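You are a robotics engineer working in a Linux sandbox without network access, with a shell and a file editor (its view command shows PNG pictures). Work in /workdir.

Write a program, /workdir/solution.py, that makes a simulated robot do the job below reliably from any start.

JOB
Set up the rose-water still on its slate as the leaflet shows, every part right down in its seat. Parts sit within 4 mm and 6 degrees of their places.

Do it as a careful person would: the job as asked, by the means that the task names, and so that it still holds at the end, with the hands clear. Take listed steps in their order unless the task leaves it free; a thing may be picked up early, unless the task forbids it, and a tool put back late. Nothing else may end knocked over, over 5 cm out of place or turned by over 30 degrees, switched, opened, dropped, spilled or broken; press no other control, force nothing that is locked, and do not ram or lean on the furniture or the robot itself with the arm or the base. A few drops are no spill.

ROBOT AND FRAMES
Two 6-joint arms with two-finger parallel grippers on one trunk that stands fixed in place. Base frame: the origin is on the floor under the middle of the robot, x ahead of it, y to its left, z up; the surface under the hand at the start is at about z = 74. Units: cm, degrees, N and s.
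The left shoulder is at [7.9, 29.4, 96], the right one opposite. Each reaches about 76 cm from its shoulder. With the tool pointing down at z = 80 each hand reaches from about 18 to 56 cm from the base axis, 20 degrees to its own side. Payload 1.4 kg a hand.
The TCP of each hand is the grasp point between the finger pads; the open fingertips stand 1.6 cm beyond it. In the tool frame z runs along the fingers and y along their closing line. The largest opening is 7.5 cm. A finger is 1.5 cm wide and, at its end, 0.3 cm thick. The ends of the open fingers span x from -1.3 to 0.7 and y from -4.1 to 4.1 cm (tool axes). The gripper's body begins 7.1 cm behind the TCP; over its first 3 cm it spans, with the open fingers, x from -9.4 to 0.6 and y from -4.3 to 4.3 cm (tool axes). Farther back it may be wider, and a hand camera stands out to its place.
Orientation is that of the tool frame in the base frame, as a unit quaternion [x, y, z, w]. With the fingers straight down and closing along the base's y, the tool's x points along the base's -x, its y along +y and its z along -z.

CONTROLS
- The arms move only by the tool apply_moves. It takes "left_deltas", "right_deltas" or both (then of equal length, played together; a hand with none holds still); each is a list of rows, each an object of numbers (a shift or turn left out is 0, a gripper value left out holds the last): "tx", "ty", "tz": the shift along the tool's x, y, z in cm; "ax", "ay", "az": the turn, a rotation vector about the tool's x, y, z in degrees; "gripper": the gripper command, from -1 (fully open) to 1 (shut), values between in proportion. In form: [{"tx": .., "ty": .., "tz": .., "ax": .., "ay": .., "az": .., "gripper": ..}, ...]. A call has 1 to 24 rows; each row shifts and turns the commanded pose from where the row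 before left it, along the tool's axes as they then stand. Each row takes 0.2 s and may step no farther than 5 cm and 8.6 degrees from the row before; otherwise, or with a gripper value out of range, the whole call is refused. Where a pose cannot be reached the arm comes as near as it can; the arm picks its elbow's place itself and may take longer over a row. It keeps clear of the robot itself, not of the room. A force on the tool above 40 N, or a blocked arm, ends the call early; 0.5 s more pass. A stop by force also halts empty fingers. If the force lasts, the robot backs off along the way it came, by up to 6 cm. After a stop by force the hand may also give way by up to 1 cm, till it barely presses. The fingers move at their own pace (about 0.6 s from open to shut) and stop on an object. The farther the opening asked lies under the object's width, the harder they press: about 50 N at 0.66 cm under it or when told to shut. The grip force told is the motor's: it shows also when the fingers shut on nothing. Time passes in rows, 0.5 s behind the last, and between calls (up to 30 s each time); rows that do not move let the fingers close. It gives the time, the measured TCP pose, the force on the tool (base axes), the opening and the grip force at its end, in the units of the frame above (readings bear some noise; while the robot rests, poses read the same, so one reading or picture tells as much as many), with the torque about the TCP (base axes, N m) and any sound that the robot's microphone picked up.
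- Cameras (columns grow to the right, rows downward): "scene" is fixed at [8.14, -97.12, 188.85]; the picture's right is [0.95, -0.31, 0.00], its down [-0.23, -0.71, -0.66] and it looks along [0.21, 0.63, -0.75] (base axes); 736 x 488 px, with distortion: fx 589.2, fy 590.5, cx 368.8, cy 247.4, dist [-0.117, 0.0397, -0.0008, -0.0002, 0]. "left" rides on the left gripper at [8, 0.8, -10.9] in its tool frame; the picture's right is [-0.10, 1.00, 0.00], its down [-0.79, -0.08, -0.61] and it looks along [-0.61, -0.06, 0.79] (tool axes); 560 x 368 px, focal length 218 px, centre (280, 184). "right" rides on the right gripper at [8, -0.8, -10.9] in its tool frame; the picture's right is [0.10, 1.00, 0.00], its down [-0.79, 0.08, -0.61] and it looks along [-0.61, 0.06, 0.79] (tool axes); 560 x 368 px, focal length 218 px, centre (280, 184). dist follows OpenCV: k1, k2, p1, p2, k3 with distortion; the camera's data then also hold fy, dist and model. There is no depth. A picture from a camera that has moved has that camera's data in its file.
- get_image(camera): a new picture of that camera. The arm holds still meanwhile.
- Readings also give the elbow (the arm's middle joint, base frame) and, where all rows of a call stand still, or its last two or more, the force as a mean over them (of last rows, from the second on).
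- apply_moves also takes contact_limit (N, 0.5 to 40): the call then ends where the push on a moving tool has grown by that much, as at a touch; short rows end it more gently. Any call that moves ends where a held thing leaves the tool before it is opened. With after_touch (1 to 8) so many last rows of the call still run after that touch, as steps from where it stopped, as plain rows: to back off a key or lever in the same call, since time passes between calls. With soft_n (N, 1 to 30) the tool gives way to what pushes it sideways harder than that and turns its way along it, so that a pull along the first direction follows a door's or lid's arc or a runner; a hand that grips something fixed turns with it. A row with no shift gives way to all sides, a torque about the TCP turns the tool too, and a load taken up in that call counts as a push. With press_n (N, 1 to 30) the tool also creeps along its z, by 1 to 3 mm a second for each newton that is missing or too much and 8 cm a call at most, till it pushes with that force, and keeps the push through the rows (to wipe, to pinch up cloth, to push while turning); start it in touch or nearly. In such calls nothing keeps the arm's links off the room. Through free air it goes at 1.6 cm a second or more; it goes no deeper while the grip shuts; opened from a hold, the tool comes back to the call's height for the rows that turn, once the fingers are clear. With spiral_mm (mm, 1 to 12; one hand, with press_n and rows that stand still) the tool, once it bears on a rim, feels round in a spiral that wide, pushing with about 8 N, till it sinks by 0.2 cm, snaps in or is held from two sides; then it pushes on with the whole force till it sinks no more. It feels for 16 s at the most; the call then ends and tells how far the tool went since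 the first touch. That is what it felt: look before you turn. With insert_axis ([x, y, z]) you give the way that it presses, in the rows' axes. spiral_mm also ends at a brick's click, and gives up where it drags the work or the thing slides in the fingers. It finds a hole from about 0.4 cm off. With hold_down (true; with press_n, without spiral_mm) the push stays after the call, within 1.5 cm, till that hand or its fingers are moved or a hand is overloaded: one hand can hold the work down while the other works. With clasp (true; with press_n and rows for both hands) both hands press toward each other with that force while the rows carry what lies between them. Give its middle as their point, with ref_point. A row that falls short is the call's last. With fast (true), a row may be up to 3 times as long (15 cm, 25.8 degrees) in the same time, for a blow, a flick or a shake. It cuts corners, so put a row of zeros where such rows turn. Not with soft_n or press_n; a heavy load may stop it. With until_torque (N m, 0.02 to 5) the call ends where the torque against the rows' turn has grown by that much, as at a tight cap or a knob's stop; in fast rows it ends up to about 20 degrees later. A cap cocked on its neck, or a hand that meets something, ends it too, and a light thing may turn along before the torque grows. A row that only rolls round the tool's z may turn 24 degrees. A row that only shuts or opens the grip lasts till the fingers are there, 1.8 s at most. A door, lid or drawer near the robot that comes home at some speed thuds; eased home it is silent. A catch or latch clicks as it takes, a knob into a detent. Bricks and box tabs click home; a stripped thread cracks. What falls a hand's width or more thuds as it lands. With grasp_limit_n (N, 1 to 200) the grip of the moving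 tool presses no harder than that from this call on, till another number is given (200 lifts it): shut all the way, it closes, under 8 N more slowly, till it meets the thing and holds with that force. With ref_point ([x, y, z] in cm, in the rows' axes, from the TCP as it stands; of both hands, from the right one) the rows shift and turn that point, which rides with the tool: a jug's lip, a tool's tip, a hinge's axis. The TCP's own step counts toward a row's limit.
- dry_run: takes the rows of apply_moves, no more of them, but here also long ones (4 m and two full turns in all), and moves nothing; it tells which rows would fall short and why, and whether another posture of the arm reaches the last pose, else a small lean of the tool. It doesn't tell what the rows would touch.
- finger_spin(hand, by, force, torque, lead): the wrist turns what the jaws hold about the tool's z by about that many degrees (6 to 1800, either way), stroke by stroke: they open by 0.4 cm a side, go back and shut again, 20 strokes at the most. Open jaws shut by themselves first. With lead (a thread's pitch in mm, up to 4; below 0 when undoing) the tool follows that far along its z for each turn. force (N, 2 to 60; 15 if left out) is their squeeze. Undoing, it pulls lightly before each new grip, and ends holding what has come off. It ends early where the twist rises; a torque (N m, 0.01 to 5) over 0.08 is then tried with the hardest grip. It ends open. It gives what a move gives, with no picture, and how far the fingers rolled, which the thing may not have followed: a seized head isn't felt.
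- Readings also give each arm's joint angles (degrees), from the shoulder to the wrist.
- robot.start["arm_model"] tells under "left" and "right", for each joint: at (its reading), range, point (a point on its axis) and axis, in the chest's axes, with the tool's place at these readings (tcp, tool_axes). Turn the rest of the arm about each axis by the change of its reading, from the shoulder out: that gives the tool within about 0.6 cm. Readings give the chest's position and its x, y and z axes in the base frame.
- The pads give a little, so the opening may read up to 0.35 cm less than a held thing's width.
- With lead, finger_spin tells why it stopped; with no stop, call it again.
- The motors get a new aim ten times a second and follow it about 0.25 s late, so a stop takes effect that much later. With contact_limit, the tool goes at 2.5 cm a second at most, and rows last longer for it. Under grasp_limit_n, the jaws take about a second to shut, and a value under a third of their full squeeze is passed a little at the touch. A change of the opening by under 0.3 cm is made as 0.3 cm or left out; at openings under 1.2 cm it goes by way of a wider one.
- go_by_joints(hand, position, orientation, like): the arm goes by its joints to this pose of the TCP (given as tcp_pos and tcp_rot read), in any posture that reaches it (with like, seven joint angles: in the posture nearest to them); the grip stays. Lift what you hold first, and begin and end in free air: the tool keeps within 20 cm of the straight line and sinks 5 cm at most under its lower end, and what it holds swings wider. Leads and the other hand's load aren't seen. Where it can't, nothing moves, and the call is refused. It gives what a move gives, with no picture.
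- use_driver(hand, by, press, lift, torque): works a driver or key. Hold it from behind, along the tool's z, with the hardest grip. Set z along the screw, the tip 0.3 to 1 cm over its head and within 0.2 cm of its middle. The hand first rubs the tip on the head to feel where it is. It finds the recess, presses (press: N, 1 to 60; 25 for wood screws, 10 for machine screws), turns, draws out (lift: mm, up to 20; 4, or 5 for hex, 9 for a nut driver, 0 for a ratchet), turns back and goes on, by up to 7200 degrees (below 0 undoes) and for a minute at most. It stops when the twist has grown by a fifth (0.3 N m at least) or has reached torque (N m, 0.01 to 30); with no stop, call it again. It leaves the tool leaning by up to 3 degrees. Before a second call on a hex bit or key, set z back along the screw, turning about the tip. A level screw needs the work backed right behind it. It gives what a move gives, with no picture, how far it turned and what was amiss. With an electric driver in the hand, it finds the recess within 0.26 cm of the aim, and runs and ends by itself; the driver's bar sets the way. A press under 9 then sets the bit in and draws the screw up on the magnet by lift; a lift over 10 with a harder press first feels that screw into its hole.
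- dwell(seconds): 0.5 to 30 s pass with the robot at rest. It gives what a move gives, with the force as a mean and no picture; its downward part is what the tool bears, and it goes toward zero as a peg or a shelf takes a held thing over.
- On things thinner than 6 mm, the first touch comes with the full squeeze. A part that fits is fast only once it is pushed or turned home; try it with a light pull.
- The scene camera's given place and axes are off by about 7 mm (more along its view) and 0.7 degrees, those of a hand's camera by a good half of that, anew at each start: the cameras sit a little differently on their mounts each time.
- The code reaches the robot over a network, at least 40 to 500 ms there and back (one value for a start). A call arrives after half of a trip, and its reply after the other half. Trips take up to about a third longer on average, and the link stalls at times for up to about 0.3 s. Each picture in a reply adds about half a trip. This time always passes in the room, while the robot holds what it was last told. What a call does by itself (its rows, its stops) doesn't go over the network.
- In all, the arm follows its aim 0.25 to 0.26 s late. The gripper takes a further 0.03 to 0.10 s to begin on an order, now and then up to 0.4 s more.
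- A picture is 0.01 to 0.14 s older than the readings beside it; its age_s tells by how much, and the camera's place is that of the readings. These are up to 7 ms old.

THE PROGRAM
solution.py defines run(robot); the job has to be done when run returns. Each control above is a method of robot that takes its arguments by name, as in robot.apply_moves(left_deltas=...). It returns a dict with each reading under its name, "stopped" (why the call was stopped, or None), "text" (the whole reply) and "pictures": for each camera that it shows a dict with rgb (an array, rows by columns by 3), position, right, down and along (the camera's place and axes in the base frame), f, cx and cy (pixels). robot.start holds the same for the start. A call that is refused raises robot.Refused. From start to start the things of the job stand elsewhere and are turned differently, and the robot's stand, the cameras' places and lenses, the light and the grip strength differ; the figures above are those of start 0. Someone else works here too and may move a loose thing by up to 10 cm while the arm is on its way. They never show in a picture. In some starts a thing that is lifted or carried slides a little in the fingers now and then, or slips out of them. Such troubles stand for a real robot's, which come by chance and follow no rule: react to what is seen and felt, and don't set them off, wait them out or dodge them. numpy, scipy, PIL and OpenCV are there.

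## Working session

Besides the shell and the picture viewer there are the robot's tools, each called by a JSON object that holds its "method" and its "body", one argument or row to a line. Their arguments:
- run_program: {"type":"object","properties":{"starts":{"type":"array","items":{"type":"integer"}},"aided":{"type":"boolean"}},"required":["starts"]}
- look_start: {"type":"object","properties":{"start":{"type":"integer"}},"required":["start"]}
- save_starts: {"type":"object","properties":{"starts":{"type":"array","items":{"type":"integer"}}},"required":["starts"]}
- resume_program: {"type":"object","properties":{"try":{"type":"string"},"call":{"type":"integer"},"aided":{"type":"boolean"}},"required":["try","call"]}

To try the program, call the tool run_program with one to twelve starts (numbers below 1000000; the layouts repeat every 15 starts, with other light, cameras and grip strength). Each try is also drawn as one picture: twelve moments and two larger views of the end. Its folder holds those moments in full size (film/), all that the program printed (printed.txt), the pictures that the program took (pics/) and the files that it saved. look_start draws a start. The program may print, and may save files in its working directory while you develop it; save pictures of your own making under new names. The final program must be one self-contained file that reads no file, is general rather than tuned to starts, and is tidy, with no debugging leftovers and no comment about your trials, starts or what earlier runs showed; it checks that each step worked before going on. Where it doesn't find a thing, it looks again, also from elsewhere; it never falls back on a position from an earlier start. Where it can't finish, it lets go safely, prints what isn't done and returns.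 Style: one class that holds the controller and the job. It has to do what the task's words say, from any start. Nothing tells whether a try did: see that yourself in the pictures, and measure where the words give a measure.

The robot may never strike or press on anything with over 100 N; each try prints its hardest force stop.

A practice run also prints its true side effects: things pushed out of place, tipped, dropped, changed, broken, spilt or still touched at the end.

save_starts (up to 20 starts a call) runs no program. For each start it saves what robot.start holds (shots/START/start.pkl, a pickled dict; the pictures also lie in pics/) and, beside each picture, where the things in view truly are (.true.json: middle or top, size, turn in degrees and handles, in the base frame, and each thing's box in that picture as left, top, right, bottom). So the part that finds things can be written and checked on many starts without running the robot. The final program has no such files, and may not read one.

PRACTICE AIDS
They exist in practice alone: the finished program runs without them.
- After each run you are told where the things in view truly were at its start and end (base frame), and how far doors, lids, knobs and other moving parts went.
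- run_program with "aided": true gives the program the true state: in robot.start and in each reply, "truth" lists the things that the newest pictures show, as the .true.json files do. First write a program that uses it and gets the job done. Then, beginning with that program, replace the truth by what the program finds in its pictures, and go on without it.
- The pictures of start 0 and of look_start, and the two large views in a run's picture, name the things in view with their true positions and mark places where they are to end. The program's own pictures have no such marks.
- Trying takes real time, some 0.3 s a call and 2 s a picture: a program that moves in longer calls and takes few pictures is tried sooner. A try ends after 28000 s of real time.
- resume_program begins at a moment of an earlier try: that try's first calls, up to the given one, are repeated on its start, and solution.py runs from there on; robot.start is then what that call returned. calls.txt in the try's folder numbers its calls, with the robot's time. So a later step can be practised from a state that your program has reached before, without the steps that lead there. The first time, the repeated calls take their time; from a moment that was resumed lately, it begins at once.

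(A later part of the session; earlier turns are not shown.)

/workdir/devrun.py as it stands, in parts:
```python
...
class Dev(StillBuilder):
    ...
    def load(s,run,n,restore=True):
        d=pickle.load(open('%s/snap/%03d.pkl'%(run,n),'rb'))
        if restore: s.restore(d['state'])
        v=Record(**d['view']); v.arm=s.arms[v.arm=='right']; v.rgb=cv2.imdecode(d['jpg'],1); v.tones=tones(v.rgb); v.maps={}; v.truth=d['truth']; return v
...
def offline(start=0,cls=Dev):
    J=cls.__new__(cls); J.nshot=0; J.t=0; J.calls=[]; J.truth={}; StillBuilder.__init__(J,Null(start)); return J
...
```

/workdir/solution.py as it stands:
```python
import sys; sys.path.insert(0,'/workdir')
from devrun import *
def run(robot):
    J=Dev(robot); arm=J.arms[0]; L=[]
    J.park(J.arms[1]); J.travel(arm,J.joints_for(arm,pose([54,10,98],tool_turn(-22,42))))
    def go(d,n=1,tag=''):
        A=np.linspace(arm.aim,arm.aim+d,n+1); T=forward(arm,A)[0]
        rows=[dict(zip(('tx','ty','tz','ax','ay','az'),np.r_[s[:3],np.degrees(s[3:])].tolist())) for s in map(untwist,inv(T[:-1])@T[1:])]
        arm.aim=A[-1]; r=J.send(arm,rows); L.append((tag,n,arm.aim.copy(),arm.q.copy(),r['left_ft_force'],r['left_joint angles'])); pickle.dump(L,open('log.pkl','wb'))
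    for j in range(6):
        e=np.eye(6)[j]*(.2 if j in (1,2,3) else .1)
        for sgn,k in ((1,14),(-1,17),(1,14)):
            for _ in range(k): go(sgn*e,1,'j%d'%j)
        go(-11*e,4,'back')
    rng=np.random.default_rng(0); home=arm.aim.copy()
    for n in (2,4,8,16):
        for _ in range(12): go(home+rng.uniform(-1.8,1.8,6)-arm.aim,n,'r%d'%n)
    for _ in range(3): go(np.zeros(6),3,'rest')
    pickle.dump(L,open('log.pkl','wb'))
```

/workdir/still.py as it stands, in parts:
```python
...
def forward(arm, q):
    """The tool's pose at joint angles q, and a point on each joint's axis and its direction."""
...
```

View /workdir/v/a.png

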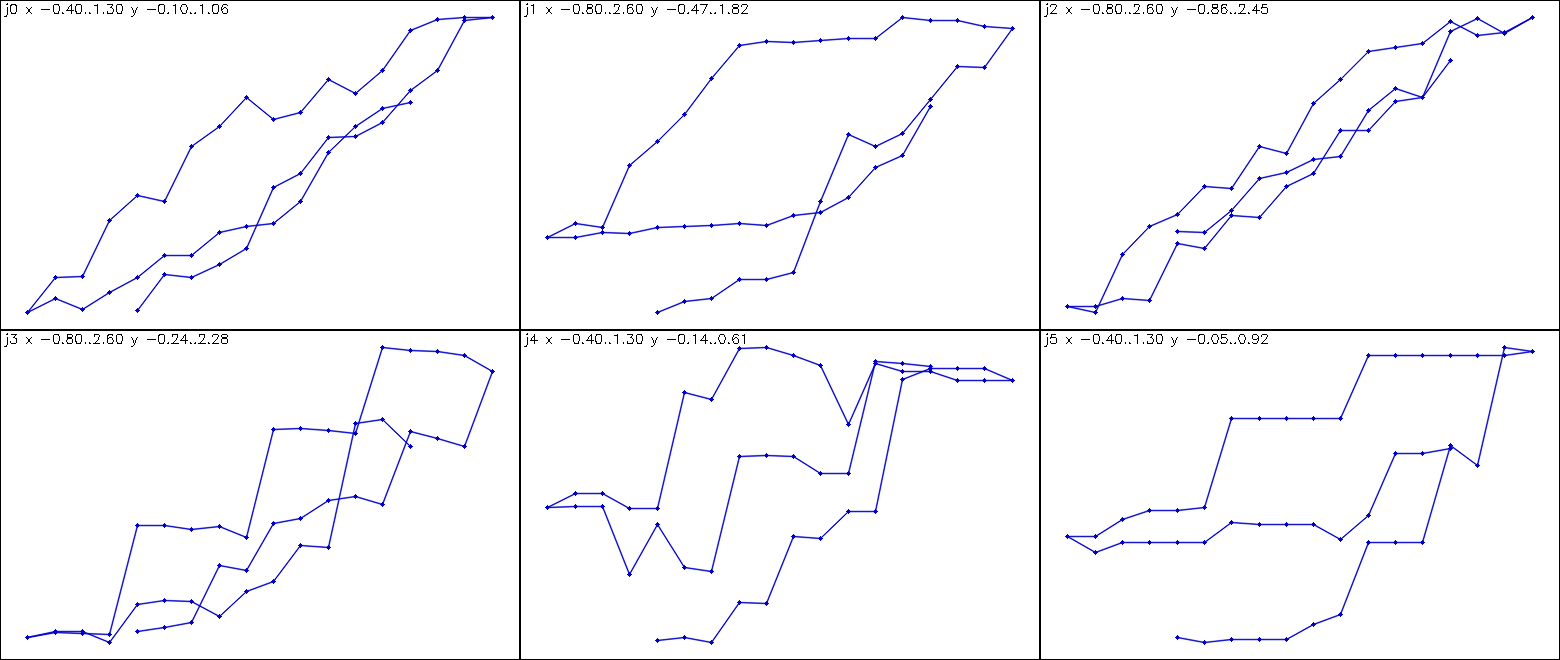

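```bash
cd /workdir && python3 - <<'E'
from devrun import *
J=offline(0); arm=J.arms[0]
L=pickle.load(open('runs/012_start21/log.pkl','rb'))
Q=np.array([l[3] for l in L]); R=np.delete(np.array([l[5] for l in L]),2,1); A=np.array([l[2] for l in L])
print('q-raw',(Q-R).mean(0),(Q-R).std(0))
for tag in ('j4','j0'):
  I=[i for i,l in enumerate(L) if l[0]==tag][:30]
  for i in I: print(tag,(A[i]-A[I[0]])[int(tag[1])].round(1),Q[i]-A[I[0]],R[i],forward(arm,Q[i])[0][:3,3]-forward(arm,A[i])[0][:3,3],np.array(L[i][4]))
s=pickle.load(open('shots/0/start.pkl','rb')); print(s['left_tcp_pos'],s['left_tcp_rot'],s['pictures']['left']['position'],s['pictures']['left']['right'])
E
```

```text
q-raw [ 0.    0.03 -0.05  0.04  0.01  0.02] [0.04 0.06 0.09 0.09 0.07 0.05]
j4 0.0 [-0.02  0.24 -0.05  0.92 -0.14 -0.02] [23.  28.1 77.7 32.8 90.3  0.8] [-0.29  0.1  -0.39] [-1.8  0.4 -0.5]
j4 0.1 [-0.01  0.25 -0.06  0.93 -0.13 -0.02] [23.  28.1 77.7 32.8 90.3  0.8] [-0.3   0.06 -0.39] [-0.6 -0.2 -0.6]
j4 0.2 [ 0.03  0.24 -0.07  0.95 -0.14 -0.09] [23.  28.1 77.7 32.8 90.3  0.8] [-0.34  0.01 -0.38] [-0.9  0.  -0.6]
j4 0.3 [-0.03  0.19 -0.01  0.95 -0.04 -0.07] [23.  28.1 77.7 32.8 90.3  0.8] [-0.34  0.07 -0.38] [-0.9  0.5 -0.9]
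j4 0.4 [-0.03  0.21 -0.04  0.96 -0.05 -0.08] [23.  28.1 77.7 32.8 90.3  0.8] [-0.34  0.04 -0.38] [-0.9  0.2 -1.6]
j4 0.5 [-0.03  0.12  0.12  0.8   0.12 -0.02] [23.  28.1 77.6 32.8 90.5  0.8] [-0.34  0.06 -0.37] [-0.1  0.2 -0.7]
j4 0.6 [-0.04  0.14  0.09  0.81  0.12 -0.02] [23.  28.1 77.6 32.8 90.5  0.8] [-0.34  0.03 -0.37] [-0.8  0.  -1.3]
j4 0.7 [-0.03  0.2   0.02  0.72  0.19  0.08] [22.9 28.1 77.6 32.6 90.5  0.8] [-0.29 -0.02 -0.35] [ 1.1 -0.6  0.4]
j4 0.8 [-0.03  0.2   0.    0.74  0.19  0.08] [23.  28.1 77.6 32.6 90.5  0.8] [-0.3  -0.04 -0.34] [ 0.9 -0.7  0.4]
j4 0.9 [-0.03  0.21 -0.05  0.73  0.53 -0.05] [23.  28.1 77.6 32.6 91.   0.8] [-0.25  0.02 -0.32] [-1.8  0.1 -1.5]
j4 1.0 [ 0.01  0.22 -0.08  0.76  0.55 -0.02] [23.  28.1 77.6 32.6 90.9  0.8] [-0.27 -0.04 -0.31] [-1.1  1.2 -0.8]
j4 1.1 [ 0.01  0.22 -0.08  0.76  0.55 -0.02] [23.  28.1 77.6 32.6 90.9  0.8] [-0.28 -0.06 -0.31] [-1.6  0.2 -0.8]
j4 1.2 [ 0.01  0.22 -0.1   0.78  0.55 -0.02] [23.  28.1 77.6 32.6 90.9  0.8] [-0.3  -0.09 -0.3 ] [-2.1  1.  -0.3]
j4 1.3 [-0.03  0.23 -0.14  0.81  0.52 -0.05] [23.  28.1 77.6 32.6 90.9  0.8] [-0.29 -0.09 -0.29] [-1.4  0.1 -0.4]
j4 1.2 [-0.03  0.23 -0.14  0.81  0.52 -0.05] [23.  28.1 77.6 32.6 90.9  0.8] [-0.28 -0.06 -0.29] [0.1 0.2 0.6]
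j4 1.1 [-0.03  0.23 -0.17  0.83  0.52 -0.05] [23.  28.1 77.6 32.6 90.9  0.8] [-0.26 -0.03 -0.28] [ 0.9 -0.6 -0.5]
j4 1.0 [ 0.    0.26 -0.21  0.85  0.55 -0.02] [23.  28.1 77.6 32.6 91.   0.8] [-0.25 -0.04 -0.28] [-1.6  1.9 -0.4]
j4 0.9 [ 0.    0.26 -0.23  0.87  0.55 -0.02] [23.  28.1 77.6 32.6 90.9  0.8] [-0.24 -0.01 -0.27] [-1.9  1.3 -1.3]
j4 0.8 [ 0.01  0.13  0.03  0.59  0.57 -0.05] [23.  28.1 77.6 32.6 90.9  0.8] [-0.23  0.02 -0.27] [-1.7  1.3 -1. ]
j4 0.7 [-0.03  0.23 -0.17  0.76  0.41 -0.03] [23.  28.1 77.6 32.6 90.9  0.8] [-0.21  0.03 -0.27] [0.6 0.6 0. ]
j4 0.6 [ 0.    0.18 -0.04  0.61  0.56 -0.05] [23.  28.1 77.6 32.6 90.9  0.8] [-0.19  0.07 -0.27] [-0.4  0.4 -0.3]
j4 0.5 [ 0.04  0.18 -0.05  0.61  0.59 -0.02] [23.  28.1 77.5 32.6 90.9  0.8] [-0.19  0.07 -0.27] [-0.9  0.8 -0.5]
j4 0.4 [ 0.07  0.18 -0.06  0.64  0.61 -0.  ] [23.  28.1 77.5 32.6 90.9  0.8] [-0.19  0.07 -0.26] [-1.9  0.7 -1.3]
j4 0.3 [ 0.07  0.2  -0.12  0.67  0.6  -0.01] [23.  28.1 77.5 32.6 90.9  0.8] [-0.17  0.1  -0.25] [-2.3  1.2 -0.5]
j4 0.2 [ 0.01  0.18 -0.15  0.21  0.47  0.08] [23.  28.  77.6 32.  90.8  0.9] [ 0.01  0.07 -0.11] [ 5.1 -1.8  2.3]
j4 0.1 [ 0.04  0.18 -0.1   0.16  0.49  0.1 ] [23.  28.1 77.5 32.  90.8  0.9] [ 0.02  0.07 -0.13] [0.7 0.4 0.8]
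j4 0.0 [ 0.04  0.12 -0.    0.05  0.2  -0.05] [23.  28.1 77.5 32.  90.5  0.8] [-0.    0.03 -0.12] [ 1.2 -1.2  0.2]
j4 -0.1 [ 0.04  0.12 -0.02  0.07  0.2  -0.05] [23.  28.1 77.6 32.  90.5  0.8] [ 0.01  0.06 -0.11] [ 1.5 -1.   1. ]
j4 -0.2 [ 0.09  0.11 -0.01  0.07  0.23 -0.01] [23.  28.1 77.6 32.  90.5  0.8] [-0.    0.04 -0.11] [ 1.5 -0.6 -0.6]
j4 -0.3 [ 0.09  0.11 -0.01  0.07  0.23 -0.01] [23.  28.1 77.6 32.  90.5  0.8] [ 0.01  0.07 -0.11] [ 1.7 -0.9  0. ]
j0 0.0 [-0.1  -0.79  0.49  0.55  0.15 -0.03] [23.  27.  78.2 32.4 90.4  0.8] [-0.33  0.28  0.24] [-3.8  1.7 -1. ]
j0 0.1 [ 0.05 -0.86  0.52  0.59  0.24  0.08] [23.1 27.  78.2 32.3 90.5  0.9] [-0.36  0.28  0.27] [-2.5  1.3  0.2]
j0 0.2 [ 0.03 -0.72  0.53  0.33  0.07 -0.11] [23.1 27.3 77.9 32.4 90.3  0.8] [-0.24  0.3   0.2 ] [-5.1  2.4 -1.5]
j0 0.3 [ 0.09 -0.7   0.48  0.36  0.11 -0.07] [23.2 27.3 78.  32.4 90.4  0.8] [-0.22  0.34  0.21] [-3.3  2.8 -0.3]
j0 0.4 [ 0.15 -0.65  0.41  0.38  0.15 -0.03] [23.2 27.3 77.9 32.4 90.4  0.8] [-0.18  0.38  0.21] [-3.9  1.5 -2.1]
j0 0.5 [ 0.39 -0.56  0.26  0.55  0.25  0.06] [23.5 27.3 77.9 32.4 90.4  0.8] [-0.22  0.28  0.19] [-2.4  1.6 -1.6]
j0 0.6 [ 0.44 -0.58  0.2   0.58  0.13  0.01] [23.6 27.3 77.9 32.4 90.4  0.8] [-0.21  0.29  0.24] [-2.9  1.2 -1.5]
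j0 0.7 [ 0.58 -0.53  0.2   0.54  0.19  0.01] [23.7 27.3 77.9 32.4 90.4  0.8] [-0.2   0.26  0.21] [-2.7  2.2 -1.2]
j0 0.8 [ 0.59 -0.53  0.2   0.52  0.04 -0.05] [23.7 27.3 77.9 32.4 90.3  0.8] [-0.17  0.31  0.21] [-2.6  1.2 -0.5]
j0 0.9 [ 0.64 -0.5   0.14  0.57  0.18 -0.05] [23.7 27.3 77.9 32.4 90.4  0.8] [-0.14  0.38  0.21] [-4.9  2.6 -1.6]
j0 1.0 [ 0.77 -0.47  0.18  0.5   0.12 -0.02] [23.9 27.5 77.8 32.4 90.4  0.8] [-0.14  0.33  0.18] [-4.2  2.5 -2.1]
j0 1.1 [ 0.85 -0.43  0.1   0.54  0.18  0.04] [23.9 27.4 77.8 32.4 90.4  0.8] [-0.11  0.36  0.19] [-3.5  2.7 -1.2]
j0 1.2 [ 1.04 -0.44  0.08  0.54  0.22 -0.05] [24.1 27.4 77.8 32.4 90.4  0.8] [-0.13  0.29  0.21] [-2.8  2.2 -0.4]
j0 1.3 [ 1.06 -0.43  0.08  0.53  0.23 -0.04] [24.1 27.4 77.8 32.4 90.4  0.8] [-0.1   0.36  0.2 ] [-1.9  1.7 -0.1]
j0 1.2 [ 1.06 -0.43  0.08  0.53  0.23 -0.04] [24.1 27.5 77.8 32.4 90.4  0.8] [-0.13  0.28  0.2 ] [-2.7  2.6 -1.1]
j0 1.1 [ 1.05 -0.41  0.05  0.54  0.22 -0.04] [24.1 27.5 77.8 32.4 90.4  0.8] [-0.16  0.2   0.2 ] [-3.   0.7 -0.3]
j0 1.0 [ 1.01 -0.34  0.02  0.5   0.19 -0.08] [24.1 27.6 77.7 32.4 90.4  0.8] [-0.16  0.13  0.17] [-2.6  0.8 -1. ]
j0 0.9 [ 0.85 -0.38  0.06  0.37  0.05 -0.06] [24.  27.6 77.6 32.4 90.4  0.8] [-0.13  0.13  0.21] [-4.9  1.7 -1.5]
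j0 0.8 [ 0.76 -0.32 -0.08  0.46  0.13 -0.06] [23.9 27.6 77.6 32.3 90.4  0.8] [-0.1   0.14  0.23] [-0.6  0.5  0.9]
j0 0.7 [ 0.81 -0.33 -0.03  0.41  0.17 -0.02] [23.9 27.6 77.6 32.4 90.4  0.8] [-0.16  0.01  0.21] [-1.9  0.4 -0.6]
j0 0.6 [ 0.69 -0.34  0.    0.37 -0.02 -0.07] [23.8 27.6 77.6 32.3 90.4  0.8] [-0.17 -0.01  0.21] [-3.6  1.4 -1. ]
j0 0.5 [ 0.66 -0.34  0.    0.37 -0.04 -0.09] [23.8 27.6 77.6 32.3 90.4  0.8] [-0.19 -0.08  0.21] [-2.9  0.7 -0.1]
j0 0.4 [ 0.74 -0.25 -0.17  0.54  0.27  0.02] [23.8 27.6 77.6 32.4 90.4  0.9] [-0.22 -0.16  0.21] [-2.   1.2 -0.3]
j0 0.3 [ 0.63 -0.33 -0.02  0.44  0.09 -0.03] [23.7 27.6 77.6 32.4 90.4  0.8] [-0.26 -0.19  0.2 ] [-3.4  1.5 -0.6]
j0 0.2 [ 0.55 -0.33 -0.06  0.47  0.08  0.02] [23.7 27.6 77.6 32.4 90.4  0.8] [-0.26 -0.21  0.22] [-3.4  0.7 -1.9]
j0 0.1 [ 0.33 -0.3  -0.08  0.45 -0.03 -0.04] [23.5 27.6 77.6 32.3 90.4  0.8] [-0.22 -0.14  0.21] [-2.3  0.2  0.1]
j0 0.0 [ 0.36 -0.31 -0.07  0.47  0.14  0.05] [23.5 27.6 77.6 32.3 90.4  0.8] [-0.26 -0.21  0.21] [-2.3  0.   0.1]
j0 -0.1 [ 0.26 -0.26 -0.15  0.51  0.21  0.04] [23.4 27.6 77.6 32.3 90.5  0.9] [-0.23 -0.19  0.21] [-0.6  0.3  0.2]
j0 -0.2 [ 0.04 -0.22 -0.17  0.53  0.11 -0.  ] [23.1 27.6 77.5 32.3 90.4  0.8] [-0.2  -0.12  0.19] [-2.9  0.9  0.2]
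j0 -0.3 [ 0.03 -0.2  -0.23  0.57  0.11 -0.  ] [23.1 27.6 77.5 32.3 90.4  0.8] [-0.22 -0.2   0.2 ] [-1.4  0.4 -0.4]
[33.12, 20.79, 97.16] [0.001, 1.0, -0.002, -0.01] [ 25.41  21.75 108.19] [ 0.1   1.   -0.01]
```

```bash
cd /workdir && python3 - <<'E'
from devrun import *
s=pickle.load(open('shots/0/start.pkl','rb')); p=s['pictures']['left']; print(repr(s['left_tcp_pos']),repr(s['left_tcp_rot']),[repr(np.asarray(p[k]).tolist()) for k in ('position','right','down','along','f','cx')],p.keys())
J=offline(0); arm=J.arms[0]
L=pickle.load(open('runs/012_start21/log.pkl','rb'))
Q=np.array([l[3] for l in L]); R=np.delete(np.array([l[5] for l in L]),2,1); A=np.array([l[2] for l in L])
def fuse(raw,T):
    F,pts,ax=forward(arm,raw); Jm=np.c_[np.cross(ax,F[:3,3]-pts),ax].T*np.pi/180
    e=np.r_[T[:3,3]-F[:3,3],Rotation.from_matrix(T[:3,:3]@F[:3,:3].T).as_rotvec()]
    w=1/np.r_[[.008]*3,np.radians([.05]*3)]
    return raw+np.linalg.lstsq(np.vstack([Jm*w[:,None],np.eye(6)/.035]),np.r_[e*w,np.zeros(6)],rcond=None)[0],e
Z_=[fuse(r,forward(arm,q)[0]) for r,q in zip(R,Q)]; F=np.array([z[0] for z in Z_]); E=np.array([z[1] for z in Z_]); print('raw resid',E.mean(0)*[1,1,1,57,57,57],E.std(0)*[1,1,1,57,57,57])
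for j in range(6):
    I=[i for i,l in enumerate(L) if l[0]=='j%d'%j]
    print(j,'dq ',' '.join('%d'%round(x*100) for x in np.diff(F[I,j])))
    print('  lag',' '.join('%d'%round(x*100) for x in (F[I,j]-A[I,j])[1:]))
for n in (2,4,8,16):
    I=[i for i,l in enumerate(L) if l[0]=='r%d'%n]
    for j in (1,2,3): print(n,j,' '.join('%+.1f:%+.2f'%(F[i,j]-F[i-1,j],F[i,j]-A[i,j]) for i in I))
E
```

```text
[33.12, 20.79, 97.16] [0.001, 1.0, -0.002, -0.01] ['[25.41, 21.75, 108.19]', '[0.0989, 0.9951, -0.005]', '[0.7986, -0.0764, 0.5969]', '[0.5936, -0.0631, -0.8022]', '217.8', '280.0'] dict_keys(['position', 'right', 'down', 'along', 'f', 'cx', 'cy', 'age_s', 'rgb'])
raw resid [ 0.01 -0.    0.    0.    0.01  0.02] [0.02 0.03 0.04 0.05 0.07 0.07]
0 dq  14 -2 7 4 23 9 12 1 4 15 6 19 1 0 0 -3 -12 -11 4 -9 -2 1 -7 -7 -19 -1 -10 -23 0 -12 2 -1 7 4 8 0 8 5 0 8 20 9 10 7
  lag -7 -19 -21 -27 -14 -15 -13 -22 -28 -23 -27 -19 -28 -18 -8 -1 -3 -4 10 11 19 30 33 36 27 36 36 23 33 31 23 12 9 3 1 -9 -12 -17 -27 -30 -19 -20 -21 -24
1 dq  4 -2 16 0 10 55 41 -1 14 22 31 2 23 0 0 1 2 -6 -1 1 -7 3 -10 -21 -25 -34 -2 -51 -4 -4 -3 4 -3 6 5 -4 2 0 5 12 3 23 9 43
  lag -61 -84 -87 -108 -117 -83 -61 -82 -88 -87 -76 -94 -90 -70 -51 -30 -7 7 26 47 60 83 93 92 87 73 91 60 76 92 69 54 30 16 1 -23 -41 -61 -76 -84 -101 -98 -110 -87
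2 dq  10 30 33 6 17 0 46 29 2 46 16 5 4 0 -5 -1 -20 -1 -1 -47 -13 -51 -6 -34 -9 -30 -21 -31 -55 -5 0 13 7 52 7 29 0 40 9 54 0 21 1 57
  lag -11 -1 12 -2 -5 -25 0 10 -9 18 14 -1 -17 3 18 37 37 56 75 48 55 24 38 24 35 25 24 14 -21 -6 -26 -33 -46 -14 -27 -18 -38 -18 -29 6 -15 -14 -33 4
3 dq  -1 1 58 1 38 -2 22 -5 6 51 -1 1 67 11 -7 1 -2 -79 -1 -1 1 -71 -10 0 -1 0 -89 0 -1 0 0 0 -7 42 0 -5 16 0 -3 40 2 100 0 -2
  lag -37 -56 -17 -36 -18 -40 -38 -63 -77 -46 -68 -86 -40 -8 4 25 43 -17 2 21 43 -9 1 21 41 61 -8 11 30 50 30 10 -18 5 -16 -40 -45 -65 -87 -67 -85 -5 -26 -47
4 dq  0 -1 4 0 19 0 -1 2 46 -7 0 0 0 0 0 7 -7 1 -4 4 0 0 0 -9 0 -30 0 0 0 2 0 0 -5 3 -4 -6 29 -7 0 0 0 36 -7 7
  lag -21 -31 -37 -47 -38 -48 -59 -67 -31 -48 -58 -68 -78 -68 -58 -41 -38 -28 -22 -8 2 12 22 22 32 13 23 32 42 54 44 34 19 12 -2 -19 0 -17 -27 -37 -47 -21 -38 -41
5 dq  -1 1 0 0 1 1 28 0 0 31 -2 40 -1 0 0 0 0 0 0 -27 0 0 0 0 -24 0 0 -1 -15 0 -1 0 0 0 0 2 0 0 0 0 1 27 0 1
  lag -15 -24 -34 -44 -53 -62 -44 -54 -64 -43 -55 -25 -36 -26 -16 -6 4 14 24 7 17 27 37 47 33 43 53 62 57 67 56 46 36 26 16 8 -2 -12 -22 -32 -41 -24 -34 -43
2 1 -0.1:+0.84 +0.1:-0.71 -0.4:+1.40 -0.1:-0.06 +0.0:+0.09 -0.1:+0.01 +0.4:-1.37 -0.1:+0.50 +0.4:-0.88 -0.3:+1.30 -0.2:+0.98 +0.9:-0.79
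2 2 -1.4:+0.32 +1.0:-0.49 +0.5:-0.62 -0.9:+1.04 +2.8:+0.39 -2.7:+0.80 +2.0:-0.05 -1.4:+0.49 +0.4:-0.49 -0.1:+0.66 -1.6:+0.34 +0.0:-0.63
2 3 -0.8:+1.07 +1.6:-0.63 -1.2:+0.95 -0.9:+0.23 +1.8:-1.08 +0.2:+0.07 -1.1:+0.28 +1.5:-0.14 -1.9:+0.35 +1.2:-0.43 +0.1:+0.45 -1.7:+0.48
4 1 +0.4:-0.44 -0.1:+1.26 -0.1:+0.16 +0.3:-0.41 +0.1:-0.34 +0.0:-0.14 -0.1:+0.48 -0.4:+0.84 -0.5:+0.62 -0.3:+1.02 +0.1:-0.11 -0.1:+0.49
4 2 +0.7:-0.44 +0.4:-0.99 +0.5:-0.28 -2.4:-0.12 +3.0:-0.25 -1.2:+0.75 +0.0:-0.46 +1.3:-0.29 +0.7:+0.28 -2.7:+0.64 -0.0:+0.01 +0.5:-0.42
4 3 +0.2:-0.51 +0.8:+0.01 +1.1:-0.50 +0.3:-0.00 -0.2:-0.02 -0.5:+0.46 -1.8:+0.51 -0.5:-0.12 +0.5:-1.37 +0.3:-0.12 +0.3:-0.28 +0.1:-0.79
8 1 +0.6:-0.87 +0.1:+1.18 -1.0:+1.09 +0.9:-1.07 -0.0:+0.58 +0.1:-0.42 -0.5:+1.10 +0.9:-0.35 -1.2:+1.37 +0.1:-0.31 +0.1:-0.28 -0.1:+0.41
8 2 -0.5:+0.92 -1.3:-0.51 +2.2:-1.12 +0.8:+0.05 -1.5:+0.10 +0.4:-0.63 -1.3:-0.08 +0.4:-1.17 +1.4:-1.26 -1.3:-0.17 +2.1:-0.40 -3.0:-0.17
8 3 +0.9:-0.73 +0.6:+0.47 -1.8:+0.84 -0.2:-0.30 +2.3:-0.47 +0.5:+0.18 -0.5:+0.70 -0.4:+0.63 -0.1:+0.59 -1.1:+0.87 -1.1:+0.18 +2.2:+0.00
16 1 +0.0:+0.12 -0.4:+1.19 +0.0:+0.34 +0.5:-0.14 +1.2:-0.30 +0.1:+0.03 -0.0:+0.46 -0.0:+0.43 -0.4:+1.38 +0.0:-0.18 -0.2:+1.19 -0.0:+1.00
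16 2 +2.5:-0.75 -0.1:-0.68 -0.2:-0.33 -2.0:-0.47 +1.6:-1.08 -1.8:-0.21 +0.2:-1.49 +1.6:-1.02 -0.7:-0.79 -0.9:-0.26 +2.4:-0.88 -0.5:-0.95
16 3 +0.1:-0.06 +0.1:+0.54 -0.3:+0.84 +0.6:+0.17 -0.9:+0.44 +0.7:-0.11 -0.4:+0.93 -1.0:+0.27 -0.8:+0.23 +1.4:-0.52 +0.9:-0.61 +0.1:+0.50
```

```bash
cd /workdir && ls -la && wc -l src/*.py && cat build.py ed.py
```

```text
total 2784
drwxr-xr-x  9 agent agent    4096 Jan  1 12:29 .
drwxr-xr-x 22 root  root     4096 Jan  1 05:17 ..
drwxr-xr-x  2 agent agent    4096 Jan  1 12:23 __pycache__
-rw-r--r--  1 agent agent    2692 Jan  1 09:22 ba.py
-rw-r--r--  1 agent agent     204 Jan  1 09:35 build.py
-rw-r--r--  1 agent agent    4432 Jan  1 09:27 calib.py
-rw-r--r--  1 agent agent    8191 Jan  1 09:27 cams005.pkl
-rw-r--r--  1 agent agent 2528331 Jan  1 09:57 colours.pkl
-rw-r--r--  1 agent agent    1582 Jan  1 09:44 dev.py
-rw-r--r--  1 agent agent    2228 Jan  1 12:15 devrun.py
-rw-r--r--  1 agent agent     393 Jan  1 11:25 ed.py
-rw-r--r--  1 agent agent    1570 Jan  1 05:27 ex1.py
-rw-r--r--  1 agent agent    2669 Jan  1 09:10 exlib.py
-rw-r--r--  1 agent agent   10924 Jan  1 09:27 geo.py
-rw-r--r--  1 agent agent    2319 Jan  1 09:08 kin.py
-rw-r--r--  1 agent agent     790 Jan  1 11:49 lay.py
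-rw-r--r--  1 agent agent    2874 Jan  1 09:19 models0.py
-rw-r--r--  1 agent agent    5080 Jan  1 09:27 models1.py
-rw-r--r--  1 agent agent     613 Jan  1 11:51 o1.txt
-rw-r--r--  1 agent agent     561 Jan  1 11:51 o2.txt
drwxr-xr-x  2 agent agent    4096 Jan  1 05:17 pics
-rw-r--r--  1 agent agent     702 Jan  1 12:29 pl.py
-rw-r--r--  1 agent agent    3108 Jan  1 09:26 poses005.pkl
drwxr-xr-x 20 agent agent    4096 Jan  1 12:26 runs
drwxr-xr-x 17 agent agent    4096 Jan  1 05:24 shots
-rw-r--r--  1 agent agent    1050 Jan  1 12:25 solution.py
drwxr-xr-x  2 agent agent    4096 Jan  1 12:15 src
drwxr-xr-x  3 agent agent    4096 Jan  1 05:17 start0
-rw-r--r--  1 agent agent   82092 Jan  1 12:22 still.py
-rw-r--r--  1 agent agent    3539 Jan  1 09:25 t1.out
-rw-r--r--  1 agent agent     806 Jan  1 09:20 t1.py
-rw-r--r--  1 agent agent    3035 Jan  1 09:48 t10.py
-rw-r--r--  1 agent agent     263 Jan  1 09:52 t11.py
-rw-r--r--  1 agent agent     211 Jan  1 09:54 t12.py
-rw-r--r--  1 agent agent    1952 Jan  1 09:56 t13.py
-rw-r--r--  1 agent agent    2154 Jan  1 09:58 t14.py
-rw-r--r--  1 agent agent    1003 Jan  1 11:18 t15.py
-rw-r--r--  1 agent agent     826 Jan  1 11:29 t16.py
-rw-r--r--  1 agent agent    1227 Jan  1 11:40 t17.py
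-rw-r--r--  1 agent agent    1268 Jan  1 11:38 t18.py
-rw-r--r--  1 agent agent     883 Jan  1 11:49 t19.py
-rw-r--r--  1 agent agent     516 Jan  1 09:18 t2.py
-rw-r--r--  1 agent agent     395 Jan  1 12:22 t20.py
-rw-r--r--  1 agent agent     388 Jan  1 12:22 t21.py
-rw-r--r--  1 agent agent    1150 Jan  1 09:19 t3.py
-rw-r--r--  1 agent agent    2755 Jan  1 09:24 t4.py
-rw-r--r--  1 agent agent    1660 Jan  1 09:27 t5.py
-rw-r--r--  1 agent agent    2319 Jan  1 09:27 t6.py
-rw-r--r--  1 agent agent    1947 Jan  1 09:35 t7.py
-rw-r--r--  1 agent agent    1119 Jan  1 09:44 t8.py
-rw-r--r--  1 agent agent     412 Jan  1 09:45 t9.py
drwxr-xr-x  2 agent agent    4096 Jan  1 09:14 v
-rw-r--r--  1 agent agent     945 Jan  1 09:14 vw.py
  230 src/a_geo.py
   84 src/b_models.py
   83 src/c_arm.py
  169 src/d_image.py
   79 src/e_grips.py
  129 src/f_class.py
  144 src/g_see.py
  203 src/h_find.py
  242 src/i_plan.py
   58 src/j_move.py
   84 src/k_job.py
    3 src/z_run.py
 1508 total
import glob,sys
code=''.join(open(f).read() for f in sorted(glob.glob('/workdir/src/*.py')))
open('/workdir/still.py','w').write(code)
if 'final' in sys.argv: open('/workdir/solution.py','w').write(code)
def sub(f,a,b):
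    f='/workdir/src/'+f if '/' not in f else f
    s=open(f).read(); assert s.count(a)==1,(f,a,s.count(a)); open(f,'w').write(s.replace(a,b))
def between(f,a,b,new):
    "replace from the start of a up to (not including) b"
    f='/workdir/src/'+f if '/' not in f else f
    s=open(f).read(); i=s.index(a); j=s.index(b,i+1) if b else len(s); open(f,'w').write(s[:i]+new+s[j:])
```

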